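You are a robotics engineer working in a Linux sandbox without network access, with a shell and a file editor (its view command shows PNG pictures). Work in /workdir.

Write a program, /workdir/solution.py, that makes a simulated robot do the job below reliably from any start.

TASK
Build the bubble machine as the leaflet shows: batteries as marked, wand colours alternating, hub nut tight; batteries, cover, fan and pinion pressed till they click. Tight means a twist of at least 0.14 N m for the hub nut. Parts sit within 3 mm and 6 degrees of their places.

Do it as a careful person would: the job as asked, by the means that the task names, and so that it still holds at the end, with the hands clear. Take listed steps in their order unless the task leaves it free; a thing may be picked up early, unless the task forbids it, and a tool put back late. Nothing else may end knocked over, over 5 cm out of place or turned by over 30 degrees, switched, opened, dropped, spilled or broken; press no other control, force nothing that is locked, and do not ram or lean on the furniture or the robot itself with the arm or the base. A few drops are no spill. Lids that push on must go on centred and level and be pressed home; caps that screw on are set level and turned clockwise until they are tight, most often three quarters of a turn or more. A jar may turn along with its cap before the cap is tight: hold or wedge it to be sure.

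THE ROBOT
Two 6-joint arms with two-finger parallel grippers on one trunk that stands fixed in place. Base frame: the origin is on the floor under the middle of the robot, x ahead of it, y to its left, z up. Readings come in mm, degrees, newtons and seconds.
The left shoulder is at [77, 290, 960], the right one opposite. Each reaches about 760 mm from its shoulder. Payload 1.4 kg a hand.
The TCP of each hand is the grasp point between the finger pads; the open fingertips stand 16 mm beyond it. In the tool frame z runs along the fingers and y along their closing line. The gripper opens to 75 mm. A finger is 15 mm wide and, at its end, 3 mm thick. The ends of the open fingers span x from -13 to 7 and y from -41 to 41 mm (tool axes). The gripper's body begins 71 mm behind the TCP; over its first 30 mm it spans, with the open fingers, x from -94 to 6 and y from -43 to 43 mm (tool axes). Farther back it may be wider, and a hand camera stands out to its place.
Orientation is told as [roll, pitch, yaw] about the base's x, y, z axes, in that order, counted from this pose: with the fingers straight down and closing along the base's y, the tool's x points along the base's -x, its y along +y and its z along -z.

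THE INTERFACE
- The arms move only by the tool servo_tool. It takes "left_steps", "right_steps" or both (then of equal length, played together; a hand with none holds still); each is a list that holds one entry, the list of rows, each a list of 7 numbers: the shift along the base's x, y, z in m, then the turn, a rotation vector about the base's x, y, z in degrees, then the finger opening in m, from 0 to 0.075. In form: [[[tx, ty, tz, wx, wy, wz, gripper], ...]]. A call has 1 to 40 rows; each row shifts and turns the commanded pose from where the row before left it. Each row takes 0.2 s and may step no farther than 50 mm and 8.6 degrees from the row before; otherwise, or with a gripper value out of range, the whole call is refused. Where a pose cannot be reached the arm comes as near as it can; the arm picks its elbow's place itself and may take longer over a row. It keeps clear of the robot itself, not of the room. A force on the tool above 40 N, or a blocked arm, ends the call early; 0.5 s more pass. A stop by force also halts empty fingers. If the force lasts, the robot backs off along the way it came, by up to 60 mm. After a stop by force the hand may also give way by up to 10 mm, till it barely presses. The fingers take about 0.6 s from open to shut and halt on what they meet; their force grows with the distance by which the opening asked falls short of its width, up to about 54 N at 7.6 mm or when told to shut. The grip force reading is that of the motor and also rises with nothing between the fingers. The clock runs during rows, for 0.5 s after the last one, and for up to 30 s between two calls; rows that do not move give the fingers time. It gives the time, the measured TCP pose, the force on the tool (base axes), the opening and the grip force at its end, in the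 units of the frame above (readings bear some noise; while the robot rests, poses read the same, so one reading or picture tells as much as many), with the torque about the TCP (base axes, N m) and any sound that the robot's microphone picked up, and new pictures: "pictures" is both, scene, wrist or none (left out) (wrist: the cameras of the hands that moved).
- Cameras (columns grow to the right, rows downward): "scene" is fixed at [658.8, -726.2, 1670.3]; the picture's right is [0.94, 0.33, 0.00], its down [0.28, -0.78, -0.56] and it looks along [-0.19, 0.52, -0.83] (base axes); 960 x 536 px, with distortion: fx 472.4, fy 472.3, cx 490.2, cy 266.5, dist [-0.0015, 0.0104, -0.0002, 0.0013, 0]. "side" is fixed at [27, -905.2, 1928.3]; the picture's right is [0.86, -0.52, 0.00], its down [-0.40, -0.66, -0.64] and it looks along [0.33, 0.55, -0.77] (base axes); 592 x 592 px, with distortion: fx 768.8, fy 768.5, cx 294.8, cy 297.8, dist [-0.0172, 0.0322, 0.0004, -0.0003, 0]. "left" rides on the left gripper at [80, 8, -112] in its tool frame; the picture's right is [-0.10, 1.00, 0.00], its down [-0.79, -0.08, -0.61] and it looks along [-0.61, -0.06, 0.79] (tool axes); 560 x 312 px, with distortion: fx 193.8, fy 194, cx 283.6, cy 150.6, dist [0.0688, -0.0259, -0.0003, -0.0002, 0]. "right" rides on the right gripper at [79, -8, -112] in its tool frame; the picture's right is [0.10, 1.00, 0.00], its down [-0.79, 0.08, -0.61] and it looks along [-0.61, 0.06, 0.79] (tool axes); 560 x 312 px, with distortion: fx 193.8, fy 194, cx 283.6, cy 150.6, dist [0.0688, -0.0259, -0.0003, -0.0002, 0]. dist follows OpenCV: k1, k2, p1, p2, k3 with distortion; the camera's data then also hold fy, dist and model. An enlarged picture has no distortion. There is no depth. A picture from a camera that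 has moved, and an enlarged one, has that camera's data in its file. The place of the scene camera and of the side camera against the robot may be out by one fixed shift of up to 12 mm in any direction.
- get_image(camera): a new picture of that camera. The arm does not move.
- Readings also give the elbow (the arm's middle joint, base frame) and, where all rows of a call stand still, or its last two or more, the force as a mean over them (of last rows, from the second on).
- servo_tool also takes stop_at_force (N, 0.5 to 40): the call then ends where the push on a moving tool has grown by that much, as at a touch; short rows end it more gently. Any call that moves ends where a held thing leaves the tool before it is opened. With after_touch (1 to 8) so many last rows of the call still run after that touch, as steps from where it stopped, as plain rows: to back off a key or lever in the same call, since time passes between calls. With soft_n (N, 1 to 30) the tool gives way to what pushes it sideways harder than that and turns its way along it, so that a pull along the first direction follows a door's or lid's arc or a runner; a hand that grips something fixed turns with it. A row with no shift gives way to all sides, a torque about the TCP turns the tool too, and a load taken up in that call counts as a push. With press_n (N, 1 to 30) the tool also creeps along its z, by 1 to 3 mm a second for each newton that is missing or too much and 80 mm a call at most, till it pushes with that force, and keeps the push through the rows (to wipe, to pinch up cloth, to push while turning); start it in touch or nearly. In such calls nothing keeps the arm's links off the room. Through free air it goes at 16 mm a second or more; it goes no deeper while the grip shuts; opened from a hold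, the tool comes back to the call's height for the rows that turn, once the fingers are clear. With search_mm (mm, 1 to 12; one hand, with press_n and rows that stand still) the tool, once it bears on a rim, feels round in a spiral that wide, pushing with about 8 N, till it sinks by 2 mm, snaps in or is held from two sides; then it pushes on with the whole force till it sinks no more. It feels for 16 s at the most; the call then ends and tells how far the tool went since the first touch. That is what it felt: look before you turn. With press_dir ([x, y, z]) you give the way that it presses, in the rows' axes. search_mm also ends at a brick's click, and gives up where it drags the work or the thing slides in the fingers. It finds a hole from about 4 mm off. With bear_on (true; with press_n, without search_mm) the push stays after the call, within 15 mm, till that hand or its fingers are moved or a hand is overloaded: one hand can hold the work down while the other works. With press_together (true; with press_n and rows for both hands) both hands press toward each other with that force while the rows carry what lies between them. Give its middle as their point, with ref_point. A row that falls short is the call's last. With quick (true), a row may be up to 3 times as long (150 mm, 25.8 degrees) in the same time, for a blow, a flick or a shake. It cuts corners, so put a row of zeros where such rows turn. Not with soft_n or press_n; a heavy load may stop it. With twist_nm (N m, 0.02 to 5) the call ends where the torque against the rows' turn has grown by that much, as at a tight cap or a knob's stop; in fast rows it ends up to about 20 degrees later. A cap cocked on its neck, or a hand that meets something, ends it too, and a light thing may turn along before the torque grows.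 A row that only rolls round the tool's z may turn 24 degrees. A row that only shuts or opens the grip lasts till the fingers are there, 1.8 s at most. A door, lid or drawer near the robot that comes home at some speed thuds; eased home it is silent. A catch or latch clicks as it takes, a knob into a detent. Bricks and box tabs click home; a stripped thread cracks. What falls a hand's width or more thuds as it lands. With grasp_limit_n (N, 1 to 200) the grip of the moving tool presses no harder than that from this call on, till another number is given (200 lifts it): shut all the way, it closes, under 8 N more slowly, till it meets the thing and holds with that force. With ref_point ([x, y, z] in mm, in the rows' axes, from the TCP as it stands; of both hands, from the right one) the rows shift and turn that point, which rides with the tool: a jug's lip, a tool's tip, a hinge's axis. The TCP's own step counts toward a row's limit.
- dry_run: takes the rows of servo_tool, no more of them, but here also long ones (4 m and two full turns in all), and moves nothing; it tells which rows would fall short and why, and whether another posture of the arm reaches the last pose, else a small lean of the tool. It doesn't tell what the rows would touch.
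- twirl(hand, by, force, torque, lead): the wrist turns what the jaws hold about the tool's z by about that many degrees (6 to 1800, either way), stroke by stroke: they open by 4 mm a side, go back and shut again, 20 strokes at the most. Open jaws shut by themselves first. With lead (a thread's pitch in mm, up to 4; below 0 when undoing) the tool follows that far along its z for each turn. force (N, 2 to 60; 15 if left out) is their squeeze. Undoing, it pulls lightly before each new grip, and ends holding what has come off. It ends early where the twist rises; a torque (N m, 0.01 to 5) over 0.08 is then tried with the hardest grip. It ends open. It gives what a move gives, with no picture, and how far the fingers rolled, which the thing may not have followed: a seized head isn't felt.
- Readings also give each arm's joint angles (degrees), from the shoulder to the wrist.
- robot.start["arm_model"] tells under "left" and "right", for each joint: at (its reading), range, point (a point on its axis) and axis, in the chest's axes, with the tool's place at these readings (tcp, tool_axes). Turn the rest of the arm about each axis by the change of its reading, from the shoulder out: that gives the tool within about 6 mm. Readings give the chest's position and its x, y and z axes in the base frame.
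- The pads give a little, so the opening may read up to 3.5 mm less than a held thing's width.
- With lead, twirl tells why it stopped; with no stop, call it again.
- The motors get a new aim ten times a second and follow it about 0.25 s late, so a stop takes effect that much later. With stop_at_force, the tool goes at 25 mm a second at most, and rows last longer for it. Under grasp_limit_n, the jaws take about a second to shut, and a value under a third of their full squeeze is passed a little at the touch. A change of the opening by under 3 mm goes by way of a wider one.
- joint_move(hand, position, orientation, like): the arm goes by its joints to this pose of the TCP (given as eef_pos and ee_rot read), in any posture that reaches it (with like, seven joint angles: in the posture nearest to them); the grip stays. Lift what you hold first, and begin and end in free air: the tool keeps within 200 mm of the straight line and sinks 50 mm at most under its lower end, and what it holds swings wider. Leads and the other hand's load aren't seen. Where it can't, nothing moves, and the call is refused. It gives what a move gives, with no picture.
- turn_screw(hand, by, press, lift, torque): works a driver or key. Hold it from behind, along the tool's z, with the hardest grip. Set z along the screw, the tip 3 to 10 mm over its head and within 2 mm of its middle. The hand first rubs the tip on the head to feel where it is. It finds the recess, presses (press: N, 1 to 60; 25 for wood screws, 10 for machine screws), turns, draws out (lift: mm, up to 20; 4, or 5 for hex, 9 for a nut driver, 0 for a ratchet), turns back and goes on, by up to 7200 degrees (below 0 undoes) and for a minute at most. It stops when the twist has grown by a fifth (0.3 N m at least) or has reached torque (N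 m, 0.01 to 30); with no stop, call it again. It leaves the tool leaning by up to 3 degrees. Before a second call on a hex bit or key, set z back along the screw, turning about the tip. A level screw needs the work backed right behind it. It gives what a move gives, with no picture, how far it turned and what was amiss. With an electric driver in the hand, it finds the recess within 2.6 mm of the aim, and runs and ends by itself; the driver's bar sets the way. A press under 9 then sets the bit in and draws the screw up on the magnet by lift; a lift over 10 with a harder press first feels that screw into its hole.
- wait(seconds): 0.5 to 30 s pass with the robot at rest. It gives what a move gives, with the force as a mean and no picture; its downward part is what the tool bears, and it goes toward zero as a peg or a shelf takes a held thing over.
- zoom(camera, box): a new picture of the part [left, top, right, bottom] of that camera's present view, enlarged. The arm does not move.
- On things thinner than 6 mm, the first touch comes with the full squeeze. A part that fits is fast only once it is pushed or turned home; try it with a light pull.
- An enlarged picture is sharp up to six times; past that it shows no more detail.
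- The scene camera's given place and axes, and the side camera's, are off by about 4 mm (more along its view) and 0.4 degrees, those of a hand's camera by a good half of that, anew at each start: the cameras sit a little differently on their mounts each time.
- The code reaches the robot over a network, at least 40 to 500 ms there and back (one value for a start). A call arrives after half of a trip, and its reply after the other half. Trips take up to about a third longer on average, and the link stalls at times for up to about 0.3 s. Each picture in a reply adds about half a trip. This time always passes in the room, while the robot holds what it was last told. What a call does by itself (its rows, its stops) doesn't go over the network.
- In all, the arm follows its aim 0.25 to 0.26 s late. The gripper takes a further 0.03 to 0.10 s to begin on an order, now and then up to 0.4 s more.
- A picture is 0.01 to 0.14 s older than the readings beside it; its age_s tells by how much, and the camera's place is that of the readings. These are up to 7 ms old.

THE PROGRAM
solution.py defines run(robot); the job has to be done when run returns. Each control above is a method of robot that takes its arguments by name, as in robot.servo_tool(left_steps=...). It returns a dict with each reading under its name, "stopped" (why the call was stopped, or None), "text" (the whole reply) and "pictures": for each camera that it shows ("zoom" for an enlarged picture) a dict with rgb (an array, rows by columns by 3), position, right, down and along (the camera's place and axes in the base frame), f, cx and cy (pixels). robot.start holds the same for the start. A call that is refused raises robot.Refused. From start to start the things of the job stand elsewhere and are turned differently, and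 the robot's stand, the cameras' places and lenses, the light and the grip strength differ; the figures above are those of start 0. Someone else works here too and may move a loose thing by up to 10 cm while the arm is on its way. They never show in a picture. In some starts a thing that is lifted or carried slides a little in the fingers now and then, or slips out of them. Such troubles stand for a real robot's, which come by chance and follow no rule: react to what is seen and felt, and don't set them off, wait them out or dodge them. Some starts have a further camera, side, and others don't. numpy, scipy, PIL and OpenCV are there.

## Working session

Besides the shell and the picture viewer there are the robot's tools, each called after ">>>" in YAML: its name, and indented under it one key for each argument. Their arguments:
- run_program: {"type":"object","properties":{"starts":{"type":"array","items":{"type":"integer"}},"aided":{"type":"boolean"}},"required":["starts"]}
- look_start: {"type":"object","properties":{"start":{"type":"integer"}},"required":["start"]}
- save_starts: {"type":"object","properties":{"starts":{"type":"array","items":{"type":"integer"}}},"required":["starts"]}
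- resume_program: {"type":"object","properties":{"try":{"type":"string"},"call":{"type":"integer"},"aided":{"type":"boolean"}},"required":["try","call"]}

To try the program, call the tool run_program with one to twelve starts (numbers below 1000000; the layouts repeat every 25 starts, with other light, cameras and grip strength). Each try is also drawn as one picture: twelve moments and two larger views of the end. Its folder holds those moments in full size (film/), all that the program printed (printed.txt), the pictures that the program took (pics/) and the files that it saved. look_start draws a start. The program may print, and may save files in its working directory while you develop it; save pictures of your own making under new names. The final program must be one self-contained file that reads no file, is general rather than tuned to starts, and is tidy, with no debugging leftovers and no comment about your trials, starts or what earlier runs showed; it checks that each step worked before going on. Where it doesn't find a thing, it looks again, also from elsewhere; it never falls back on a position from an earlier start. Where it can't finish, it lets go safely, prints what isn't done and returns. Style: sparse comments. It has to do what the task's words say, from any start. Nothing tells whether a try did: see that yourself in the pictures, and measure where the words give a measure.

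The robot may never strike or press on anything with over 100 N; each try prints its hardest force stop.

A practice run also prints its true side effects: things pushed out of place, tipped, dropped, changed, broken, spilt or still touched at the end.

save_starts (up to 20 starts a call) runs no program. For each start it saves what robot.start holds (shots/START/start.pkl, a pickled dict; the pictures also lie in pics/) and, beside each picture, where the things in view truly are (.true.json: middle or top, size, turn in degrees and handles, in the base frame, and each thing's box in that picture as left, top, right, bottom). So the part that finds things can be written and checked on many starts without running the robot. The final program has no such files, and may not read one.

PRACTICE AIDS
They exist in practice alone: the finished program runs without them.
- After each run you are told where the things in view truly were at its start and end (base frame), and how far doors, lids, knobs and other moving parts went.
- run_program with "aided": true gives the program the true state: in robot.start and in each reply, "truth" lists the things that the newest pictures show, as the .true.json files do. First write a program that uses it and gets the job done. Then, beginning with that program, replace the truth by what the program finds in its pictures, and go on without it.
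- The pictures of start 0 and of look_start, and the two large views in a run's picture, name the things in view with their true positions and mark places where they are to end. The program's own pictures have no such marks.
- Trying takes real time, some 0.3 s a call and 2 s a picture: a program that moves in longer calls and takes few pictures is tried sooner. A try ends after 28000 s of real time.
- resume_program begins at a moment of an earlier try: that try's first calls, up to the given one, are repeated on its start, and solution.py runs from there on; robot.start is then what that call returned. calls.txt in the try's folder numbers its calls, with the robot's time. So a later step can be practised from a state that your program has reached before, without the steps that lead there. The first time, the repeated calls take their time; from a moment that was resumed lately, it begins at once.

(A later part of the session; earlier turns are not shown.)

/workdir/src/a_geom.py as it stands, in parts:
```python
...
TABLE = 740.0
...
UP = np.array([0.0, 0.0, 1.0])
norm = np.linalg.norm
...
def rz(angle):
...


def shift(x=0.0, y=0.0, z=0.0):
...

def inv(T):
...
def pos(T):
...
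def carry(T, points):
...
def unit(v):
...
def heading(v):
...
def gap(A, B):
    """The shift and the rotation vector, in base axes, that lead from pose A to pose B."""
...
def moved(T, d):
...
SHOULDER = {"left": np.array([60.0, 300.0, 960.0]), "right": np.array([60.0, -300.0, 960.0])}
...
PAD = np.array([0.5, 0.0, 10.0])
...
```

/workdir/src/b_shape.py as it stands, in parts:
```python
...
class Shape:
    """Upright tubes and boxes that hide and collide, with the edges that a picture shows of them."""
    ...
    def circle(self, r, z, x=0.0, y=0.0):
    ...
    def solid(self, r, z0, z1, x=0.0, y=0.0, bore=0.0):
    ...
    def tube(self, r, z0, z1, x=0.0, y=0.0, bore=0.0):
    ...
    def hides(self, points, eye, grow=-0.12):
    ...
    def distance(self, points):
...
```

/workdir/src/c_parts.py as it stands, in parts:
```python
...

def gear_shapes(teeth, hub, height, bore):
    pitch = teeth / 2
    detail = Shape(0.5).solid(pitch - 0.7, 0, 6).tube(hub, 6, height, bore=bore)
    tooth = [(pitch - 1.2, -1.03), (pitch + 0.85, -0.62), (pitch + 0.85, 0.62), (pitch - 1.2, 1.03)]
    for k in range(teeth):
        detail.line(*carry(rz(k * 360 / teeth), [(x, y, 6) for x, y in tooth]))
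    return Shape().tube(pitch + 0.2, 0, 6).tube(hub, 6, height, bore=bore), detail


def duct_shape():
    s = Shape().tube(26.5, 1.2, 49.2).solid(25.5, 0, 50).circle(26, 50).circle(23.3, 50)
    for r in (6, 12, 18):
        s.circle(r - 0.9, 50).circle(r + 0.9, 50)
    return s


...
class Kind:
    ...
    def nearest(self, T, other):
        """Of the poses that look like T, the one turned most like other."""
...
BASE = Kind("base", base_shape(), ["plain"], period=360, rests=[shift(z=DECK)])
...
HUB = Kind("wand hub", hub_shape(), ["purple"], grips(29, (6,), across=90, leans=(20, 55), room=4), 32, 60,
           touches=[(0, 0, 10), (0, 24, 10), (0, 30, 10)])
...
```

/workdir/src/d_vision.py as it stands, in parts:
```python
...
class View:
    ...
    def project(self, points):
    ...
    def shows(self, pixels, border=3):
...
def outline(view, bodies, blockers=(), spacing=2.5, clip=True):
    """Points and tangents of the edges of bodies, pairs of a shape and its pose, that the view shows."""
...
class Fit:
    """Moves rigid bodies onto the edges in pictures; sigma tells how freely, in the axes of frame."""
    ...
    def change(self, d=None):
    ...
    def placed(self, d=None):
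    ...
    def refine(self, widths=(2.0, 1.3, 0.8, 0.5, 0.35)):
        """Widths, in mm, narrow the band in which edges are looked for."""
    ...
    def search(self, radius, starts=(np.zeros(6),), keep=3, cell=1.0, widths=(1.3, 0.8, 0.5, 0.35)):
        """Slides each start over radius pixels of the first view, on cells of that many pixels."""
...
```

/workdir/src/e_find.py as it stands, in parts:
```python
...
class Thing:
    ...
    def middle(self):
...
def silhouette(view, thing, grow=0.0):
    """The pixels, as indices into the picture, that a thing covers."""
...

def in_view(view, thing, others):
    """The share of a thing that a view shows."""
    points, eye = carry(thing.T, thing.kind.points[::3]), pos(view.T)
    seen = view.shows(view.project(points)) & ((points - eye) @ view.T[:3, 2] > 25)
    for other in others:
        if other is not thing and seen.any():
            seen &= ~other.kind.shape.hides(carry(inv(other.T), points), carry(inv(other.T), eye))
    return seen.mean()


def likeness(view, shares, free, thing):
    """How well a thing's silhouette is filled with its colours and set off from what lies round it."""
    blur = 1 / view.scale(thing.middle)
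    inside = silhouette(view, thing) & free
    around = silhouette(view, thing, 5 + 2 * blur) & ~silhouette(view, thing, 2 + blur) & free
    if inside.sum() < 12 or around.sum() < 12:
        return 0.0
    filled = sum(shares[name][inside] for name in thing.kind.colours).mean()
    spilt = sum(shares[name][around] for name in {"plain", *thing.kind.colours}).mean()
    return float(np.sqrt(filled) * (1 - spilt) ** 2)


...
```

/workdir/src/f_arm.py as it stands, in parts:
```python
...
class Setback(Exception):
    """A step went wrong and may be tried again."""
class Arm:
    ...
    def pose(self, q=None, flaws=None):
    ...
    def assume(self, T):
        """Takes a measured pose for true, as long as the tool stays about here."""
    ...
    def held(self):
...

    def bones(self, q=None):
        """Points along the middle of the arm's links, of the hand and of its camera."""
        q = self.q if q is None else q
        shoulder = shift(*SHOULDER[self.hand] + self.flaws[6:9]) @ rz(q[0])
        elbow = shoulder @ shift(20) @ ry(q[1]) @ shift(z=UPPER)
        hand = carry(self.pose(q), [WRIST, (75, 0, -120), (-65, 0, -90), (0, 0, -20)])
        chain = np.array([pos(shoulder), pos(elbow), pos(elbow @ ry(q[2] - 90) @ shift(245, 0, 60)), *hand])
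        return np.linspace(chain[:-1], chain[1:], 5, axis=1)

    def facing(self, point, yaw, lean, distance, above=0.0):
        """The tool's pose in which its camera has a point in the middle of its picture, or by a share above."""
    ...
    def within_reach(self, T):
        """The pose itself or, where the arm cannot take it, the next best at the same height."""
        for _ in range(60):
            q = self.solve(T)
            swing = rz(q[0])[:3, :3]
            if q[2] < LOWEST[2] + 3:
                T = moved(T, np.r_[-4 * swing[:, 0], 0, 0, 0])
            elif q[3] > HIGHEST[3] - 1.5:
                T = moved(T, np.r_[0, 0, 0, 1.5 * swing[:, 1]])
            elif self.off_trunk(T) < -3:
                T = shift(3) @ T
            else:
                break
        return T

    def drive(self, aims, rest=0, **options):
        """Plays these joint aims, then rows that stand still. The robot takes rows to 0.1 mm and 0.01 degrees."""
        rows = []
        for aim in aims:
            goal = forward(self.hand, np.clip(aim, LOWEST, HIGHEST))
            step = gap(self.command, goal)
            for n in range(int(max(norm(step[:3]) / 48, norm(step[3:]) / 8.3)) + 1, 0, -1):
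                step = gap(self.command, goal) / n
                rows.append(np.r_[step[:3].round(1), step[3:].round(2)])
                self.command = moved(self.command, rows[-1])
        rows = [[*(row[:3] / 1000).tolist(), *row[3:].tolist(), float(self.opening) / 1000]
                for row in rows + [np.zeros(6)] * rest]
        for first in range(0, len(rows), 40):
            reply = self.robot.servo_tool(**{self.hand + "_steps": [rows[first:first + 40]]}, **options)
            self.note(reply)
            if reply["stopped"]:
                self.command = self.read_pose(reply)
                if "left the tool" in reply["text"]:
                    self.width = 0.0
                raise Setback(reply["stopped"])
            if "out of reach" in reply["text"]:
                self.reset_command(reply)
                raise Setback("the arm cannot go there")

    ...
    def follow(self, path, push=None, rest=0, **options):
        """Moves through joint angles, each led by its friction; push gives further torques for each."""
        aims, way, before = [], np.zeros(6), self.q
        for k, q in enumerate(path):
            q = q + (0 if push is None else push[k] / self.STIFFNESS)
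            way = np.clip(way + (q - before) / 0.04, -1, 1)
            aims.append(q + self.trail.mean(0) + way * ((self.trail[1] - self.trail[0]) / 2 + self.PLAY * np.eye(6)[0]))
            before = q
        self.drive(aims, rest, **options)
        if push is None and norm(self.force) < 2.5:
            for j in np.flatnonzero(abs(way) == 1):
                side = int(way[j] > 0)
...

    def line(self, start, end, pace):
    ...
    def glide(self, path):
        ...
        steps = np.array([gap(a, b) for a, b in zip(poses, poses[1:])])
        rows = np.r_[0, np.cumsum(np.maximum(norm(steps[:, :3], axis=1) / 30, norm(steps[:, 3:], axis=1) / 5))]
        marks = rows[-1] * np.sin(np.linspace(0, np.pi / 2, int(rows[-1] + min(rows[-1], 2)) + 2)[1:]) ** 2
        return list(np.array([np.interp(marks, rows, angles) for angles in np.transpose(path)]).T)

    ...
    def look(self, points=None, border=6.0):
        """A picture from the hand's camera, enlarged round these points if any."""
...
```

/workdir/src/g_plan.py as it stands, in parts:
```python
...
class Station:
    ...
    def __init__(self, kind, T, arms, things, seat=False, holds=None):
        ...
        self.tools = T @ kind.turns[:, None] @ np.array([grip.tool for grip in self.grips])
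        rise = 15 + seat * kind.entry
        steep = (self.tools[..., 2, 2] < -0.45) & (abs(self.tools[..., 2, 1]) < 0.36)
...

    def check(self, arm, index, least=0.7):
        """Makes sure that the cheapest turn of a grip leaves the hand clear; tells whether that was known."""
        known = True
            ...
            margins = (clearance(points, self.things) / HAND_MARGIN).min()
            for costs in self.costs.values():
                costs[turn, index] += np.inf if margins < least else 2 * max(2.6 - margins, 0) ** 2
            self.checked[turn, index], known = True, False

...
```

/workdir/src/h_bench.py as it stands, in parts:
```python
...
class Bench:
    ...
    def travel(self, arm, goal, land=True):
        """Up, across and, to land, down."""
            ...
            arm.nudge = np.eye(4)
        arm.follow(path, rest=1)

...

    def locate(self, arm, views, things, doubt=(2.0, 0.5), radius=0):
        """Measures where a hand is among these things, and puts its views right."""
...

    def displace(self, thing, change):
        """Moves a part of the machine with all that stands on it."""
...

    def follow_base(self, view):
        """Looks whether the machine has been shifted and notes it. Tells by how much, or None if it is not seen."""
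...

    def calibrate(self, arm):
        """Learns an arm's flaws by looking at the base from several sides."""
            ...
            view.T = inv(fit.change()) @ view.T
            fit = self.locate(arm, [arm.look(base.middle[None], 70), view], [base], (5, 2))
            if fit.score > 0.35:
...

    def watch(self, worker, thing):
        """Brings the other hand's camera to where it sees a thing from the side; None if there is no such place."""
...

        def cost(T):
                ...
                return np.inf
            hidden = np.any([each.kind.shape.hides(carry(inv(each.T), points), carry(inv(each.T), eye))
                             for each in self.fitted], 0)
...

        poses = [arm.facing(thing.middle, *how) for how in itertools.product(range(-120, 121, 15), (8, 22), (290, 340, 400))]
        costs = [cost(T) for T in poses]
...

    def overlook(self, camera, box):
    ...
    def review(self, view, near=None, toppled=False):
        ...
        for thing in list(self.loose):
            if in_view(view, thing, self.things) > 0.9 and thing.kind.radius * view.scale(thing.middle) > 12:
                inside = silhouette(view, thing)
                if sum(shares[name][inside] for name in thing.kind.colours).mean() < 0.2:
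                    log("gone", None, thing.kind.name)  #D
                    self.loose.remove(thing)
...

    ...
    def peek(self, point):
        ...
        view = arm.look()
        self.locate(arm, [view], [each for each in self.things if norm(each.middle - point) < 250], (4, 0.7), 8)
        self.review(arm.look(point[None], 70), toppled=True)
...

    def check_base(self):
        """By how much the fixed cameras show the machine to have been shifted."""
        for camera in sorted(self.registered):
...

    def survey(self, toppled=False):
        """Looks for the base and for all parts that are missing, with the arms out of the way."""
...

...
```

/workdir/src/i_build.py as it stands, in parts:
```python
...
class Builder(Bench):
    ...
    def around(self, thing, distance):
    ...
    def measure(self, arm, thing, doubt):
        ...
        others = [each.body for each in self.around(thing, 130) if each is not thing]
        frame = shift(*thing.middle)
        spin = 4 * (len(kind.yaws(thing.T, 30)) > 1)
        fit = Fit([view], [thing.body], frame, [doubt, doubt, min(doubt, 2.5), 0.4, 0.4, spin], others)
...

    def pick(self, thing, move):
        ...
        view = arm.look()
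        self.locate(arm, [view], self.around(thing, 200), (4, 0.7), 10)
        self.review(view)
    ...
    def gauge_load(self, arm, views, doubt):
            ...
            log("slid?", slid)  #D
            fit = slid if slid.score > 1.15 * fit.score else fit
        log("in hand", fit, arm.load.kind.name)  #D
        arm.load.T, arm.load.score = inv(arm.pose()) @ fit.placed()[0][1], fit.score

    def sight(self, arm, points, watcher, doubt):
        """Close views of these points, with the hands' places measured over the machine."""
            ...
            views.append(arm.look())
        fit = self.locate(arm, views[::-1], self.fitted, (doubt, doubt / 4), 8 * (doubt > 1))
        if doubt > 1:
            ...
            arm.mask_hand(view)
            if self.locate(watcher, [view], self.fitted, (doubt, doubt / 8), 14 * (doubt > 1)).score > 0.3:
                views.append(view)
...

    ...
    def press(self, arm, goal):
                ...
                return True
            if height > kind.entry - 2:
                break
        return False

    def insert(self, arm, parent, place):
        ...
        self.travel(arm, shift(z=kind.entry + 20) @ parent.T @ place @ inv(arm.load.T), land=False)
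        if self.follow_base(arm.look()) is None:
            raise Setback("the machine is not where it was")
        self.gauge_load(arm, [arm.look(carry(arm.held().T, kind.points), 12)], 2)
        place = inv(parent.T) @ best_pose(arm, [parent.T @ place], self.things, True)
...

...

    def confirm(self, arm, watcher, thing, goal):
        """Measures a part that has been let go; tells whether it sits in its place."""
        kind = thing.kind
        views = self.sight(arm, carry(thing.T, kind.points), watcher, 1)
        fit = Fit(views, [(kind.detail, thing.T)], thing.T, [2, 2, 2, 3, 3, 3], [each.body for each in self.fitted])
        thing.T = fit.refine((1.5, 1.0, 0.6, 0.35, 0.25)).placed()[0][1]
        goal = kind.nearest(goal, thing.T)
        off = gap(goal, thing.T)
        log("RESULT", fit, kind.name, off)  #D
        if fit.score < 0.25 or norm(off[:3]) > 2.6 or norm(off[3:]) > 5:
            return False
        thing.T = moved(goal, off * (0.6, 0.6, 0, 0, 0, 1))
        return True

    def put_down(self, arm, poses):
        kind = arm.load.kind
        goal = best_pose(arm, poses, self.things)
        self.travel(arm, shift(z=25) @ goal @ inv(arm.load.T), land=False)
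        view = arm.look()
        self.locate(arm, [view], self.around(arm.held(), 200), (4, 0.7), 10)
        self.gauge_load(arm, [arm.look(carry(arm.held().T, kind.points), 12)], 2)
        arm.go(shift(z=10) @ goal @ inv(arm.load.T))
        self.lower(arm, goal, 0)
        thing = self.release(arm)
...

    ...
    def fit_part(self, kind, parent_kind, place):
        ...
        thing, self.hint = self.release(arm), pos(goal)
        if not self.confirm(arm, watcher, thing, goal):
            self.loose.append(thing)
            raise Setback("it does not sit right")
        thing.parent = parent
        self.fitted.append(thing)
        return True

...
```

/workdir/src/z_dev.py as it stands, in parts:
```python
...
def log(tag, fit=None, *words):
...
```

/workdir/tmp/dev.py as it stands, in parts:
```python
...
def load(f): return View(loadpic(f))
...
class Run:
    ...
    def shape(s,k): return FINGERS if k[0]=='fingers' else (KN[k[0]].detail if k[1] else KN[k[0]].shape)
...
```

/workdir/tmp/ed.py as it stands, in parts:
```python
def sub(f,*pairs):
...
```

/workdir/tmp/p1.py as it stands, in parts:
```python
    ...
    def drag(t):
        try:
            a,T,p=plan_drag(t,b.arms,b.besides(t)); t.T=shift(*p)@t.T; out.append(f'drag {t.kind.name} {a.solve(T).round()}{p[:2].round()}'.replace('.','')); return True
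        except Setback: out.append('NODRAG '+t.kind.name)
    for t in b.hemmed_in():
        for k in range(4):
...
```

View /workdir/tmp/m.png

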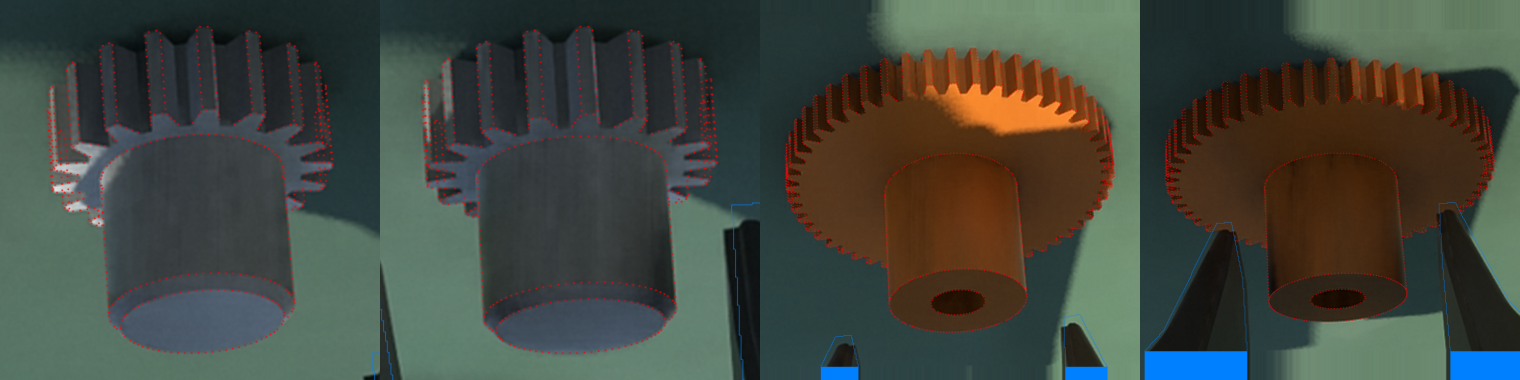

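```bash
cd /workdir/tmp; cp -r ../src src_bak2; cat > q.py <<'E'
from ed import sub
sub('c_parts.py',
(('def gear_shapes','def duct_shape'),'''def gear_shapes(teeth, hub, height, bore):
    pitch = teeth / 2
    shapes = Shape().tube(pitch + 0.2, 0, 6), Shape(0.5).solid(pitch - 0.7, 0, 6)
    root, tip = pitch - 1.2, pitch + 0.85
    tooth = [(root, -1, 6), (tip, -0.5, 6), (tip, -0.5, 0), (tip, 0.5, 0), (tip, 0.5, 6), (root, 1, 6)]
    for k in range(teeth):
        corners = carry(rz(k * 360 / teeth), tooth)
        shapes[1].line(*corners).line(corners[1], corners[4])
    for s in shapes:
        s.tube(hub, 6, height, bore=bore)
    return shapes if bore else tuple(s.circle(hub - 0.8, height + 0.9) for s in shapes)


'''))
sub('f_arm.py',
('1.5 * swing[:, 1]','-1.5 * swing[:, 1]'),
('''                if "left the tool" in reply["text"]:
                    self.width = 0.0
''','''                if "left the tool" in reply["text"]:
                    if not self.load:
                        done = np.argmin([abs(aim - self.motors).max() for aim in aims] or [0])
                        return self.drive(aims[done:], rest, **options)
                    self.width = 0.0
'''),
('''        aims, way, before = [], np.zeros(6), self.q
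''','''        if any(carry(self.pose(q), PAD)[2] < TABLE - 8 for q in path):
            raise Setback("the way leads into the table")
        aims, way, before = [], np.zeros(6), self.q
'''),
(('        rows = np.r_[0, np.cumsum(','        return list(np.array([np.interp(marks'),'''        paces = [norm(steps[:, :3], axis=1) / 24, norm(steps[:, 3:], axis=1) / 5, abs(np.diff(path, axis=0))[:, :4].max(1) / 3.5]
        rows = np.r_[0, np.cumsum(np.max(paces, 0))]
        marks = rows[-1] * np.sin(np.linspace(0, np.pi / 2, int(rows[-1] + min(2 * rows[-1], 2)) + 2)[1:]) ** 2
'''),
('''    def bones(self''','''    def between_pads(self, thing):
        """Whether both finger pads would touch a thing in this pose."""
        pads = [[(x, side * self.width / 2, z) for x in (-5, 1, 7) for z in (-4, 3, 10, 16)] for side in (-1, 1)]
        return abs(thing.kind.shape.distance(carry(inv(thing.T) @ self.pose(), pads))).min(1).max() < 2.5 or thing.kind is HUB

    def bones(self'''))
sub('g_plan.py',
('''            for costs in self.costs.values():
                costs[turn, index] += np.inf if margins < least else 2 * max(2.6 - margins, 0) ** 2
''','''            cost = np.inf if margins < least else 2 * max(2.6 - margins, 0) ** 2
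            if margins >= least:
                eye = pos(self.tools[turn, index] @ arm.mount) + 10 * UP
                cost += 10 * max(hidden(self.points, eye, self.things).mean() - 0.1 - 0.15 * self.seat, 0)
            for costs in self.costs.values():
                costs[turn, index] += cost
'''),
('leaves the hand clear; tells','leaves the hand and its view clear; tells'),
('''        rise = 15 + seat''','''        self.points = carry(T, kind.points[::1 + len(kind.points) // 50])
        rise = 15 + seat'''))
sub('e_find.py',
(('def in_view(','def likeness'),'''def hidden(points, eye, things):
    """Which of these points the things hide from an eye."""
    centre = points.mean(0)
    way, spread = eye - centre, norm(points - centre, axis=1).max()
    found = np.zeros(len(points), bool)
    for thing in things:
        off = thing.middle - centre
        if norm(off - way * np.clip(off @ way / (way @ way), 0, 1)) < thing.kind.radius + spread:
            found |= thing.kind.shape.hides(carry(inv(thing.T), points), carry(inv(thing.T), eye))
    return found


def in_view(view, thing, others):
    """The share of a thing that a view shows."""
    points, eye = carry(thing.T, thing.kind.points[::3]), pos(view.T)
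    seen = view.shows(view.project(points)) & ((points - eye) @ view.T[:3, 2] > 25)
    return (seen & ~hidden(points, eye, [other for other in others if other is not thing])).mean()


'''))
sub('h_bench.py',
('arm.follow(path, rest=1)','arm.follow(path, rest=2)'),
(('    def locate(','    def displace'),'''    def locate(self, arm, views, things, doubt):
        """Measures where a hand is among these things and puts its views right; doubt is about how many mm it is off."""
        things = things or self.fitted
        blockers = [each.held().body for each in self.arms if each.load]
        scale = views[0].f[0] / np.mean([norm(thing.middle - pos(views[0].T)) for thing in things])
        best = None
        for doubt, heights in ((doubt, [0]), (9, [-10, 0, 10])):
            fit = Fit(views, [thing.body for thing in things], shift(*pos(arm.pose())), np.repeat((doubt, doubt / 5), 3), blockers)
            if doubt > 1:
                fit.search(2.5 * doubt * scale, [np.r_[0, 0, z, 0, 0, 0] for z in heights], 1 + len(heights),
                           max(scale / 1.5, 1), (doubt / 3, 1.2, 0.8, 0.5, 0.35))
            else:
                fit.refine((1.0, 0.6, 0.35))
            log("locate", fit, arm.hand, doubt)  #D
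            if best is None or fit.score > max(0.3, 1.25 * best.score):
                best = fit
            if best.score > 0.38:
                break
        if best.score > 0.25:
            arm.assume(inv(best.change()) @ arm.pose())
            for view in views:
                view.T = inv(best.change()) @ view.T
        return best

'''),
(('    def follow_base(','    def calibrate'),'''    def base_shift(self, view):
        """How a view shows the machine to have been shifted, and about how far; None if it does not show it."""
        base = self.fitted[0]
        scale = view.scale(base.middle)
        blockers = [arm.held().body for arm in self.arms if arm.load]
        for reach, yaws in ((12, [0]), (115, range(-42, 43, 6))):
            sigma = [reach, reach, view.doubt, view.doubt / 5, view.doubt / 5, reach / 4]
            fit = Fit([view], [thing.body for thing in self.fitted], shift(*base.middle), sigma, blockers)
            fit.search(reach * scale, [np.r_[np.zeros(5), yaw] for yaw in yaws], 2 + len(yaws) // 5, max(1.5 * scale, 1),
                       (3, 2, 1.3, 0.8, 0.5))
            log("base", fit)  #D
            if fit.score > 0.33 and fit.count > 120:
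                return fit.change(fit.d * (1, 1, 0, 0, 0, 1)), norm(fit.d[[0, 1, 5]] * (1, 1, 3))
        return None

    def check_base(self):
        """Notes where the fixed cameras show the machine; tells how far it has been shifted, or None if it is hidden."""
        for camera in sorted(self.registered):
            box = self.cameras[camera].box(carry(self.fitted[0].T, BASE.points), 80)
            seen = self.base_shift(self.overlook(camera, box))
            if seen:
                if seen[1] > 3:
                    log("BASE MOVED", None, seen[1])  #D
                    self.displace(self.fitted[0], seen[0])
                return seen[1]
        return None

    def follow_base(self, arm):
        """Makes sure that the machine stands where a hand above it expects it."""
        seen = self.base_shift(arm.look())
        if (not seen or seen[1] > 6) and self.check_base() is None:
            seen = self.base_shift(arm.look())
            if not seen:
                raise Setback("the machine is not where it was")
            if seen[1] > 9:
                log("BASE MOVED by hand", None, seen[1])  #D
                self.displace(self.fitted[0], seen[0])

'''),
('[base], (5, 2))','[base], 5)'),
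('fit = self.locate(arm, [arm.look(base.middle[None], 70), view]','fit = self.locate(arm, [view, arm.look(base.middle[None], 70)]'),
(('            hidden = np.any(','        poses = [arm.facing'),'''            return 2 * (unit(eye - thing.middle) @ sight) ** 2 + norm(eye - thing.middle) / 300 + 2 * hidden(points, eye, self.fitted).mean()

'''),
(('            if in_view(view, thing, self.things) > 0.9','                    log("gone"'),'''            if in_view(view, thing, self.things) > 0.9 and view.scale(thing.middle) > 0.75:
                inside = silhouette(view, thing)
                if sum(shares[name][inside] for name in thing.kind.colours).mean() < 0.15 < 0.6 < shares["table"][inside].mean():
'''),
('< 250], (4, 0.7), 8)','< 250], 4)'),
(('    def check_base(self):\n        """By how','    def survey'),''))
sub('i_build.py',
('''        frame = shift(*thing.middle)
        spin''','''        if len(outline(view, [thing.body], others)[0]) < 60:
            log("HIDDEN")  #D
            return
        frame = shift(*thing.middle)
        spin'''),
('self.around(thing, 200), (4, 0.7), 10)','self.around(thing, 200), 4)'),
('self.around(arm.held(), 200), (4, 0.7), 10)','self.around(arm.held(), 200), 4)'),
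('''            fit = slid if slid.score > 1.15 * fit.score else fit
''','''            if slid.score > max(1.25 * fit.score, 0.38) and arm.between_pads(Thing(arm.load.kind, slid.placed()[0][1])):
                fit = slid
'''),
('self.fitted, (doubt, doubt / 4), 8 * (doubt > 1))','self.fitted, doubt)'),
('self.fitted, (doubt, doubt / 8), 14 * (doubt > 1))','self.fitted, doubt)'),
('''        if self.follow_base(arm.look()) is None:
            raise Setback("the machine is not where it was")
''','''        self.follow_base(arm)
'''),
('''            if height > kind.entry - 2:
                break''','''            if not -5 < height < kind.entry - 2:
                break'''),
(('    def confirm(','    def put_down'),'''    def confirm(self, arm, watcher, thing, goal):
        """Measures a part that has been let go, if need be from further sides, and takes it into the machine."""
        kind = thing.kind
        for yaw in (None, 0, 30):
            if yaw is not None:
                arm.opening = 75.0
                yaw = heading(thing.middle - SHOULDER[arm.hand]) + yaw * np.sign(SHOULDER[arm.hand][1])
                self.travel(arm, arm.facing(thing.middle, yaw, 18, 200))
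                watcher = self.watch(arm, thing)
            views = self.sight(arm, carry(thing.T, kind.points), watcher, 1 if yaw is None else 3)
            fit = Fit(views, [(kind.detail, thing.T)], thing.T, [2, 2, 2, 3, 3, 3], [each.body for each in self.fitted])
            seen = fit.refine((1.5, 1.0, 0.6, 0.35, 0.25)).placed()[0][1]
            off = gap(kind.nearest(goal, seen), seen)
            log("RESULT", fit, kind.name, off)  #D
            if fit.score > 0.25 and norm(off[:3]) < 2.6 and norm(off[3:]) < 5:
                thing.T = moved(kind.nearest(goal, seen), off * (0.6, 0.6, 0, 0, 0, 1))
                self.fitted.append(thing)
                return
        if fit.score > 0.35:
            self.loose.append(Thing(kind, seen))
        raise Setback("it does not sit right")

'''),
(('        if not self.confirm(arm','        return True\n\n    def persist'),'''        thing.parent = parent
        self.confirm(arm, watcher, thing, goal)
'''))
E
python q.py; cd ..; ./mk.sh; cd tmp; python p1.py 0 1 2 3 4 5 6 7 8 9 > o1.txt & cd /workdir/tmp; python p1.py 10 11 12 13 14 15 16 17 18 19 > o2.txt; wait; cat o1.txt o2.txt
```

```text
0 12s pink wand:r21
1 9s 
2 15s drag yellow wand [30 75 58 -9 -4 62][-108 -20]; fetch yellow wand w5 14
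3 10s pink wand:r18
4 13s fan duct:lr12
5 18s fan:lr13; drag wand hub [-12 81 52 -18 -4 63][-105 31]
6 33s fetch pinion w13 10; NODRAG hub nut; gear motor:l31; fan motor:lr16; pinion:l20; fan:lr16; small gear:lr25; yellow wand:r19; pink wand:r19; yellow wand:r19; NODRAG hub nut; NONE hub nut
7 12s pink wand:r17; hub nut:r22
8 22s fetch fan motor w4 21; wand hub:r17; yellow wand:r19
9 11s drag wand hub [-4 74 52 -2 -0 -0][-91 61]; yellow wand:rl29
10 18s fan duct:lr13; pink wand:r20
11 14s 
12 10s fan duct:r17; drag yellow wand [-17 72 68 -19 4 -63][-107 24]
13 12s fetch yellow wand w5 13
14 12s 
15 16s fetch yellow wand w12 10
16 16s fan:l29; yellow wand:rr23
17 11s drag yellow wand [ 6 77 59 -18 -4 63][-110 -3]; yellow wand:rr21; drag yellow wand [-13 70 59 1 -0 -0][-80 75]
18 16s drag wand hub [ -8 84 46 -14 -4 63][-81 74]
19 20s drag cover [-21 77 58 -20 4 -63][-75 80]; fan motor:lr13; fan duct:lr12
```

>>> run_program:
  starts: [0,1,2,3,5,8,11,17,18]

```text
start 0: the program ran to its end; ended at 2097 s after 1165 calls; force stops 0; side effects: none; picture: runs/020_start0/film.png
truly, at the start (base frame, mm): fan motor middle [538.0, 308.0, 757.0], turned 26.0 degrees; gear motor middle [400.0, 407.0, 758.0], turned -33.0 degrees; fan duct middle [698.0, 410.0, 765.0], turned 31.0 degrees; small gear middle [353.0, 261.0, 749.0], turned -116.0 degrees; large gear middle [658.0, 140.0, 753.0], turned 170.0 degrees; wick holder middle [657.0, -325.0, 755.0], turned -137.0 degrees; foam wick middle [632.0, -85.0, 763.0], turned -7.0 degrees; wand hub middle [535.0, -542.0, 745.0], turned 106.0 degrees; yellow bubble wand middle [352.0, -217.0, 748.0], turned 166.0 degrees; pink bubble wand middle [464.0, -425.0, 748.0], turned -90.0 degrees; yellow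 bubble wand middle [546.0, -245.0, 748.0], turned 48.0 degrees; pink bubble wand middle [373.0, -486.0, 748.0], turned -25.0 degrees; yellow bubble wand middle [454.0, -323.0, 748.0], turned 82.0 degrees; pink bubble wand middle [710.0, -434.0, 748.0], turned -80.0 degrees; battery middle [455.0, 203.0, 747.0], turned -90.0 degrees; battery middle [373.0, 176.0, 747.0], turned -111.0 degrees
truly, at the end (base frame, mm): fan motor middle [504.0, -139.0, 776.0], turned -6.0 degrees; gear motor middle [555.0, -53.0, 777.0], turned -93.0 degrees; fan duct middle [504.0, -139.0, 784.0], turned 0.0 degrees; small gear middle [548.0, -78.0, 794.0], turned -116.0 degrees; large gear middle [505.0, -77.0, 798.0], turned 174.0 degrees; wick holder middle [507.0, -15.0, 774.0], turned -129.0 degrees; foam wick middle [508.0, -15.0, 786.0], turned 1.0 degrees; wand hub middle [505.0, -78.0, 816.0], turned -148.0 degrees; yellow bubble wand middle [352.0, -217.0, 748.0], turned 166.0 degrees; pink bubble wand middle [543.0, -53.0, 822.0], turned 34.0 degrees; yellow bubble wand middle [502.0, -32.0, 822.0], turned 92.0 degrees; pink bubble wand middle [545.0, -133.0, 766.0], turned 87.0 degrees; yellow bubble wand middle [454.0, -323.0, 748.0], turned 82.0 degrees; pink bubble wand middle [545.0, -100.0, 822.0], turned -29.0 degrees; battery middle [521.0, 50.0, 768.0], turned -92.0 degrees; battery middle [495.0, 51.0, 768.0], turned -90.0 degrees
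Not done from the pink wand on: it is not to be found.
calls 1165 sim 2096 wall 2838 cpu 262

start 1: the program ran to its end; ended at 388 s after 280 calls; force stops 0; side effects: none; picture: runs/020_start1/film.png
truly, at the start (base frame, mm): fan motor middle [298.0, 331.0, 757.0], turned 10.0 degrees; gear motor middle [424.0, 315.0, 758.0], turned -177.0 degrees; fan duct middle [609.0, -92.0, 765.0], turned 150.0 degrees; small gear middle [326.0, -14.0, 749.0], turned -179.0 degrees; large gear middle [435.0, 175.0, 753.0], turned -155.0 degrees; wick holder middle [581.0, -178.0, 755.0], turned -112.0 degrees; foam wick middle [677.0, -209.0, 763.0], turned 121.0 degrees; wand hub middle [665.0, -394.0, 745.0], turned 113.0 degrees; yellow bubble wand middle [341.0, -375.0, 748.0], turned 4.0 degrees; pink bubble wand middle [469.0, -488.0, 748.0], turned 90.0 degrees; yellow bubble wand middle [390.0, -603.0, 748.0], turned -171.0 degrees; pink bubble wand middle [554.0, -310.0, 748.0], turned -29.0 degrees; yellow bubble wand middle [276.0, 52.0, 748.0], turned 117.0 degrees; pink bubble wand middle [466.0, -268.0, 748.0], turned -21.0 degrees; battery middle [357.0, 92.0, 747.0], turned -97.0 degrees; battery middle [366.0, 169.0, 747.0], turned -116.0 degrees
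truly, at the end (base frame, mm): fan motor middle [298.0, 331.0, 757.0], turned 10.0 degrees; gear motor middle [509.0, -55.0, 777.0], turned 113.0 degrees; fan duct middle [609.0, -92.0, 765.0], turned 150.0 degrees; small gear middle [326.0, -14.0, 749.0], turned -179.0 degrees; large gear middle [435.0, 175.0, 753.0], turned -155.0 degrees; wick holder middle [581.0, -178.0, 755.0], turned -112.0 degrees; foam wick middle [677.0, -209.0, 763.0], turned 121.0 degrees; wand hub middle [665.0, -394.0, 745.0], turned 113.0 degrees; yellow bubble wand middle [341.0, -375.0, 748.0], turned 4.0 degrees; pink bubble wand middle [469.0, -488.0, 748.0], turned 90.0 degrees; yellow bubble wand middle [390.0, -603.0, 748.0], turned -171.0 degrees; pink bubble wand middle [554.0, -310.0, 748.0], turned -29.0 degrees; yellow bubble wand middle [276.0, 52.0, 748.0], turned 117.0 degrees; pink bubble wand middle [466.0, -268.0, 748.0], turned -21.0 degrees; battery middle [472.0, 48.0, 768.0], turned -90.0 degrees; battery middle [447.0, 48.0, 768.0], turned -90.0 degrees
Not done from the gear motor on: it is not to be found.
calls 280 sim 388 wall 582 cpu 57

start 2: the program ran to its end; ended at 1998 s after 1156 calls; force stops 0; side effects: none; picture: runs/020_start2/film.png
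truly, at the start (base frame, mm): fan motor middle [487.0, 138.0, 757.0], turned 117.0 degrees; gear motor middle [412.0, 371.0, 758.0], turned -110.0 degrees; fan duct middle [477.0, 216.0, 765.0], turned 5.0 degrees; small gear middle [722.0, 155.0, 749.0], turned -152.0 degrees; large gear middle [479.0, 344.0, 753.0], turned 85.0 degrees; wick holder middle [635.0, -208.0, 755.0], turned -76.0 degrees; foam wick middle [578.0, -278.0, 763.0], turned 146.0 degrees; wand hub middle [552.0, -387.0, 745.0], turned -92.0 degrees; yellow bubble wand middle [411.0, -252.0, 748.0], turned -9.0 degrees; pink bubble wand middle [422.0, -503.0, 748.0], turned -67.0 degrees; yellow bubble wand middle [537.0, -547.0, 748.0], turned 63.0 degrees; pink bubble wand middle [350.0, -498.0, 748.0], turned -61.0 degrees; yellow bubble wand middle [703.0, -7.0, 748.0], turned -176.0 degrees; pink bubble wand middle [389.0, -88.0, 748.0], turned 119.0 degrees; battery middle [410.0, 45.0, 747.0], turned -60.0 degrees; battery middle [364.0, 134.0, 747.0], turned -80.0 degrees
truly, at the end (base frame, mm): fan motor middle [506.0, -138.0, 776.0], turned 80.0 degrees; gear motor middle [552.0, -50.0, 777.0], turned -179.0 degrees; fan duct middle [506.0, -138.0, 784.0], turned -53.0 degrees; small gear middle [546.0, -75.0, 794.0], turned 156.0 degrees; large gear middle [504.0, -76.0, 798.0], turned 47.0 degrees; wick holder middle [502.0, -14.0, 774.0], turned -75.0 degrees; foam wick middle [501.0, -15.0, 786.0], turned 178.0 degrees; wand hub middle [504.0, -76.0, 816.0], turned -81.0 degrees; yellow bubble wand middle [547.0, -93.0, 822.0], turned -21.0 degrees; pink bubble wand middle [461.0, -60.0, 822.0], turned 159.0 degrees; yellow bubble wand middle [497.0, -31.0, 822.0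], turned 99.0 degrees; pink bubble wand middle [540.0, -47.0, 822.0], turned 39.0 degrees; yellow bubble wand middle [468.0, -105.0, 822.0], turned -142.0 degrees; pink bubble wand middle [511.0, -122.0, 822.0], turned -81.0 degrees; battery middle [513.0, 52.0, 768.0], turned -88.0 degrees; battery middle [487.0, 52.0, 768.0], turned -88.0 degrees
calls 1156 sim 1998 wall 3173 cpu 262

start 3: the program ran to its end; ended at 1381 s after 1041 calls; force stops 0; side effects: none; picture: runs/020_start3/film.png
truly, at the start (base frame, mm): fan motor middle [379.0, 228.0, 757.0], turned -91.0 degrees; gear motor middle [452.0, 185.0, 758.0], turned 51.0 degrees; fan duct middle [371.0, 471.0, 765.0], turned -138.0 degrees; small gear middle [486.0, 298.0, 749.0], turned 106.0 degrees; large gear middle [609.0, 47.0, 753.0], turned -124.0 degrees; wick holder middle [363.0, -293.0, 755.0], turned -37.0 degrees; foam wick middle [357.0, -435.0, 763.0], turned -52.0 degrees; wand hub middle [458.0, -360.0, 745.0], turned 8.0 degrees; yellow bubble wand middle [302.0, -103.0, 748.0], turned -142.0 degrees; pink bubble wand middle [411.0, -544.0, 748.0], turned 61.0 degrees; yellow bubble wand middle [319.0, -581.0, 748.0], turned -119.0 degrees; pink bubble wand middle [446.0, -466.0, 748.0], turned -154.0 degrees; yellow bubble wand middle [613.0, -417.0, 748.0], turned -180.0 degrees; pink bubble wand middle [628.0, -504.0, 748.0], turned -144.0 degrees; battery middle [362.0, 93.0, 747.0], turned -101.0 degrees; battery middle [332.0, 178.0, 747.0], turned -82.0 degrees
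truly, at the end (base frame, mm): fan motor middle [460.0, -142.0, 776.0], turned -131.0 degrees; gear motor middle [509.0, -54.0, 777.0], turned -6.0 degrees; fan duct middle [371.0, 471.0, 765.0], turned -138.0 degrees; small gear middle [486.0, 298.0, 749.0], turned 106.0 degrees; large gear middle [609.0, 47.0, 753.0], turned -124.0 degrees; wick holder middle [363.0, -293.0, 755.0], turned -37.0 degrees; foam wick middle [357.0, -435.0, 763.0], turned -52.0 degrees; wand hub middle [458.0, -360.0, 745.0], turned 8.0 degrees; yellow bubble wand middle [302.0, -103.0, 748.0], turned -142.0 degrees; pink bubble wand middle [411.0, -544.0, 748.0], turned 61.0 degrees; yellow bubble wand middle [319.0, -581.0, 748.0], turned -119.0 degrees; pink bubble wand middle [446.0, -466.0, 748.0], turned -154.0 degrees; yellow bubble wand middle [613.0, -417.0, 748.0], turned -180.0 degrees; pink bubble wand middle [628.0, -504.0, 748.0], turned -144.0 degrees; battery middle [472.0, 48.0, 768.0], turned -89.0 degrees; battery middle [446.0, 48.0, 768.0], turned -89.0 degrees
Not done from the pinion on: it is not where it was.
calls 1041 sim 1381 wall 1957 cpu 252

start 5: the program ran to its end; ended at 1888 s after 1111 calls; force stops 0; side effects: none; picture: runs/020_start5/film.png
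truly, at the start (base frame, mm): fan motor middle [413.0, 124.0, 757.0], turned 55.0 degrees; gear motor middle [639.0, -47.0, 758.0], turned 164.0 degrees; fan duct middle [500.0, 208.0, 765.0], turned 153.0 degrees; small gear middle [539.0, 104.0, 749.0], turned -121.0 degrees; large gear middle [634.0, 242.0, 753.0], turned -156.0 degrees; wick holder middle [632.0, -394.0, 755.0], turned 103.0 degrees; foam wick middle [649.0, -229.0, 763.0], turned 12.0 degrees; wand hub middle [774.0, -513.0, 745.0], turned -34.0 degrees; yellow bubble wand middle [366.0, -137.0, 748.0], turned -5.0 degrees; pink bubble wand middle [359.0, -358.0, 748.0], turned -166.0 degrees; yellow bubble wand middle [565.0, -579.0, 748.0], turned 67.0 degrees; pink bubble wand middle [346.0, -213.0, 748.0], turned -73.0 degrees; yellow bubble wand middle [501.0, -387.0, 748.0], turned 132.0 degrees; pink bubble wand middle [352.0, -539.0, 748.0], turned 136.0 degrees; battery middle [472.0, 61.0, 747.0], turned -115.0 degrees; battery middle [356.0, -26.0, 747.0], turned -55.0 degrees
truly, at the end (base frame, mm): fan motor middle [483.0, -239.0, 776.0], turned 12.0 degrees; gear motor middle [540.0, -156.0, 777.0], turned 71.0 degrees; fan duct middle [484.0, -239.0, 784.0], turned 107.0 degrees; small gear middle [532.0, -181.0, 794.0], turned -107.0 degrees; large gear middle [489.0, -177.0, 798.0], turned 108.0 degrees; wick holder middle [496.0, -116.0, 774.0], turned 107.0 degrees; foam wick middle [496.0, -116.0, 786.0], turned 16.0 degrees; wand hub middle [489.0, -177.0, 816.0], turned -65.0 degrees; yellow bubble wand middle [508.0, -219.0, 822.0], turned -65.0 degrees; pink bubble wand middle [356.0, -68.0, 747.0], turned -82.0 degrees; yellow bubble wand middle [515.0, -139.0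, 822.0], turned 56.0 degrees; pink bubble wand middle [535.0, -181.0, 822.0], turned -5.0 degrees; yellow bubble wand middle [334.0, -187.0, 747.0], turned -166.0 degrees; pink bubble wand middle [462.0, -215.0, 822.0], turned -125.0 degrees; battery middle [488.0, -49.0, 768.0], turned -96.0 degrees; battery middle [514.0, -51.0, 768.0], turned -96.0 degrees
Not done from the pink wand on: the grip missed.
calls 1111 sim 1888 wall 2653 cpu 287

start 8: the program ran to its end; ended at 1113 s after 846 calls; force stops 0; side effects: none; picture: runs/020_start8/film.png
truly, at the start (base frame, mm): fan motor middle [697.0, -16.0, 757.0], turned -84.0 degrees; gear motor middle [391.0, 52.0, 758.0], turned -33.0 degrees; fan duct middle [596.0, 196.0, 765.0], turned -67.0 degrees; small gear middle [347.0, 310.0, 749.0], turned -79.0 degrees; large gear middle [686.0, 48.0, 753.0], turned 100.0 degrees; wick holder middle [361.0, -144.0, 755.0], turned -150.0 degrees; foam wick middle [399.0, -346.0, 763.0], turned -103.0 degrees; wand hub middle [687.0, -136.0, 745.0], turned -35.0 degrees; yellow bubble wand middle [369.0, -415.0, 748.0], turned -57.0 degrees; pink bubble wand middle [572.0, -274.0, 748.0], turned -79.0 degrees; yellow bubble wand middle [668.0, -519.0, 748.0], turned 156.0 degrees; pink bubble wand middle [467.0, -395.0, 748.0], turned -69.0 degrees; yellow bubble wand middle [318.0, -244.0, 748.0], turned -45.0 degrees; pink bubble wand middle [448.0, -274.0, 748.0], turned 82.0 degrees; battery middle [496.0, 136.0, 747.0], turned -72.0 degrees; battery middle [405.0, 123.0, 747.0], turned -56.0 degrees
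truly, at the end (base frame, mm): fan motor middle [697.0, -16.0, 757.0], turned -84.0 degrees; gear motor middle [391.0, 52.0, 758.0], turned -33.0 degrees; fan duct middle [596.0, 196.0, 765.0], turned -67.0 degrees; small gear middle [347.0, 310.0, 749.0], turned -79.0 degrees; large gear middle [686.0, 48.0, 753.0], turned 100.0 degrees; wick holder middle [361.0, -144.0, 755.0], turned -150.0 degrees; foam wick middle [399.0, -346.0, 763.0], turned -103.0 degrees; wand hub middle [687.0, -136.0, 745.0], turned -35.0 degrees; yellow bubble wand middle [369.0, -415.0, 748.0], turned -57.0 degrees; pink bubble wand middle [572.0, -274.0, 748.0], turned -79.0 degrees; yellow bubble wand middle [668.0, -519.0, 748.0], turned 156.0 degrees; pink bubble wand middle [467.0, -395.0, 748.0], turned -69.0 degrees; yellow bubble wand middle [318.0, -244.0, 748.0], turned -45.0 degrees; pink bubble wand middle [448.0, -274.0, 748.0], turned 82.0 degrees; battery middle [489.0, 223.0, 747.0], turned 0.0 degrees; battery middle [523.0, 48.0, 768.0], turned -90.0 degrees
Not done from the battery on: it is out of reach.
calls 846 sim 1113 wall 1608 cpu 169

start 11: the program ran to its end; ended at 1426 s after 988 calls; force stops 0; side effects: none; picture: runs/020_start11/film.png
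truly, at the start (base frame, mm): fan motor middle [614.0, -10.0, 757.0], turned -62.0 degrees; gear motor middle [344.0, 5.0, 758.0], turned 86.0 degrees; fan duct middle [455.0, 203.0, 765.0], turned 90.0 degrees; small gear middle [372.0, 377.0, 749.0], turned -159.0 degrees; large gear middle [627.0, 417.0, 753.0], turned 59.0 degrees; wick holder middle [548.0, -521.0, 755.0], turned 38.0 degrees; foam wick middle [367.0, -205.0, 763.0], turned 153.0 degrees; wand hub middle [536.0, -350.0, 745.0], turned -47.0 degrees; yellow bubble wand middle [289.0, -260.0, 748.0], turned -80.0 degrees; pink bubble wand middle [260.0, -71.0, 748.0], turned -65.0 degrees; yellow bubble wand middle [326.0, -421.0, 748.0], turned -37.0 degrees; pink bubble wand middle [350.0, -652.0, 748.0], turned -22.0 degrees; yellow bubble wand middle [348.0, -575.0, 748.0], turned 68.0 degrees; pink bubble wand middle [385.0, -301.0, 748.0], turned 111.0 degrees; battery middle [302.0, 51.0, 747.0], turned -93.0 degrees; battery middle [480.0, 102.0, 747.0], turned -58.0 degrees
truly, at the end (base frame, mm): fan motor middle [460.0, -193.0, 776.0], turned -62.0 degrees; gear motor middle [510.0, -105.0, 777.0], turned 71.0 degrees; fan duct middle [460.0, -192.0, 784.0], turned 57.0 degrees; small gear middle [503.0, -130.0, 794.0], turned 92.0 degrees; large gear middle [460.0, -131.0, 798.0], turned 3.0 degrees; wick holder middle [460.0, -68.0, 774.0], turned 57.0 degrees; foam wick middle [461.0, -68.0, 786.0], turned 163.0 degrees; wand hub middle [460.0, -130.0, 816.0], turned -37.0 degrees; yellow bubble wand middle [466.0, -85.0, 822.0], turned 83.0 degrees; pink bubble wand middle [454.0, -176.0, 822.0], turned -98.0 degrees; yellow bubble wand middle [496.0, -158.0, 822.0],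 turned -37.0 degrees; pink bubble wand middle [502.0, -113.0, 822.0], turned 23.0 degrees; yellow bubble wand middle [418.0, -148.0, 822.0], turned -157.0 degrees; pink bubble wand middle [423.0, -103.0, 822.0], turned 144.0 degrees; battery middle [447.0, -2.0, 768.0], turned -90.0 degrees; battery middle [473.0, -2.0, 768.0], turned -90.0 degrees
Not done from the hub nut on: it is not to be found.
calls 988 sim 1426 wall 2064 cpu 221

start 17: the program ran to its end; ended at 1594 s after 923 calls; force stops 0; side effects: none; picture: runs/020_start17/film.png
truly, at the start (base frame, mm): fan motor middle [681.0, 138.0, 757.0], turned 8.0 degrees; gear motor middle [372.0, 245.0, 758.0], turned 14.0 degrees; fan duct middle [678.0, 223.0, 765.0], turned -94.0 degrees; small gear middle [571.0, 269.0, 749.0], turned 138.0 degrees; large gear middle [534.0, 374.0, 753.0], turned -176.0 degrees; wick holder middle [672.0, -146.0, 755.0], turned 109.0 degrees; foam wick middle [415.0, -200.0, 763.0], turned -179.0 degrees; wand hub middle [577.0, -376.0, 745.0], turned 11.0 degrees; yellow bubble wand middle [496.0, -488.0, 748.0], turned -111.0 degrees; pink bubble wand middle [346.0, -352.0, 748.0], turned 117.0 degrees; yellow bubble wand middle [768.0, -298.0, 748.0], turned 106.0 degrees; pink bubble wand middle [438.0, -397.0, 748.0], turned 170.0 degrees; yellow bubble wand middle [716.0, -441.0, 748.0], turned -145.0 degrees; pink bubble wand middle [422.0, -577.0, 748.0], turned -143.0 degrees; battery middle [376.0, 85.0, 747.0], turned -68.0 degrees; battery middle [378.0, 157.0, 747.0], turned -53.0 degrees
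truly, at the end (base frame, mm): fan motor middle [507.0, -141.0, 776.0], turned -13.0 degrees; gear motor middle [557.0, -54.0, 777.0], turned -65.0 degrees; fan duct middle [507.0, -140.0, 784.0], turned -105.0 degrees; small gear middle [550.0, -79.0, 794.0], turned 79.0 degrees; large gear middle [508.0, -79.0, 798.0], turned 132.0 degrees; wick holder middle [508.0, -17.0, 774.0], turned 99.0 degrees; foam wick middle [509.0, -17.0, 786.0], turned -170.0 degrees; wand hub middle [508.0, -79.0, 816.0], turned 31.0 degrees; yellow bubble wand middle [548.0, -101.0, 822.0], turned -28.0 degrees; pink bubble wand middle [468.0, -56.0, 822.0], turned 149.0 degrees; yellow bubble wand middle [507.0, -33.0, 822.0], turned 91.0 degrees; pink bubble wand middle [508.0, -125.0, 822.0], turned -89.0 degrees; yellow bubble wand middle [468.0, -102.0, 822.0], turned -151.0 degrees; pink bubble wand middle [547.0, -55.0, 822.0], turned 31.0 degrees; battery middle [495.0, 49.0, 768.0], turned -89.0 degrees; battery middle [521.0, 49.0, 768.0], turned -90.0 degrees
Not done from the pink wand on: it is not to be found.
calls 923 sim 1594 wall 2175 cpu 190

start 18: the program ran to its end; ended at 568 s after 371 calls; force stops 0; side effects: bm pinion on the floor; picture: runs/020_start18/film.png
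truly, at the start (base frame, mm): fan motor middle [340.0, 289.0, 757.0], turned -110.0 degrees; gear motor middle [358.0, -70.0, 758.0], turned -85.0 degrees; fan duct middle [451.0, 230.0, 765.0], turned 174.0 degrees; small gear middle [521.0, 347.0, 749.0], turned -59.0 degrees; large gear middle [359.0, 218.0, 753.0], turned 56.0 degrees; wick holder middle [540.0, -298.0, 755.0], turned -62.0 degrees; foam wick middle [535.0, -550.0, 763.0], turned 42.0 degrees; wand hub middle [772.0, -461.0, 745.0], turned 167.0 degrees; yellow bubble wand middle [377.0, -547.0, 748.0], turned -87.0 degrees; pink bubble wand middle [444.0, -396.0, 748.0], turned -36.0 degrees; yellow bubble wand middle [386.0, -303.0, 748.0], turned -93.0 degrees; pink bubble wand middle [605.0, -498.0, 748.0], turned 60.0 degrees; yellow bubble wand middle [366.0, -473.0, 748.0], turned 165.0 degrees; pink bubble wand middle [543.0, -398.0, 748.0], turned 58.0 degrees; battery middle [394.0, 21.0, 747.0], turned -104.0 degrees; battery middle [328.0, 53.0, 747.0], turned -55.0 degrees
truly, at the end (base frame, mm): fan motor middle [510.0, -192.0, 776.0], turned -139.0 degrees; gear motor middle [559.0, -105.0, 777.0], turned -65.0 degrees; fan duct middle [451.0, 230.0, 765.0], turned 174.0 degrees; small gear middle [521.0, 347.0, 749.0], turned -59.0 degrees; large gear middle [359.0, 218.0, 753.0], turned 56.0 degrees; wick holder middle [540.0, -298.0, 755.0], turned -62.0 degrees; foam wick middle [535.0, -550.0, 763.0], turned 42.0 degrees; wand hub middle [772.0, -461.0, 745.0], turned 167.0 degrees; yellow bubble wand middle [377.0, -547.0, 748.0], turned -87.0 degrees; pink bubble wand middle [444.0, -396.0, 748.0], turned -36.0 degrees; yellow bubble wand middle [386.0, -303.0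, 748.0], turned -93.0 degrees; pink bubble wand middle [605.0, -498.0, 748.0], turned 60.0 degrees; yellow bubble wand middle [366.0, -473.0, 748.0], turned 165.0 degrees; pink bubble wand middle [543.0, -398.0, 748.0], turned 58.0 degrees; battery middle [497.0, -2.0, 768.0], turned -90.0 degrees; battery middle [523.0, -2.0, 768.0], turned -90.0 degrees
Not done from the pinion on: it is not to be found.
calls 371 sim 568 wall 798 cpu 74
```

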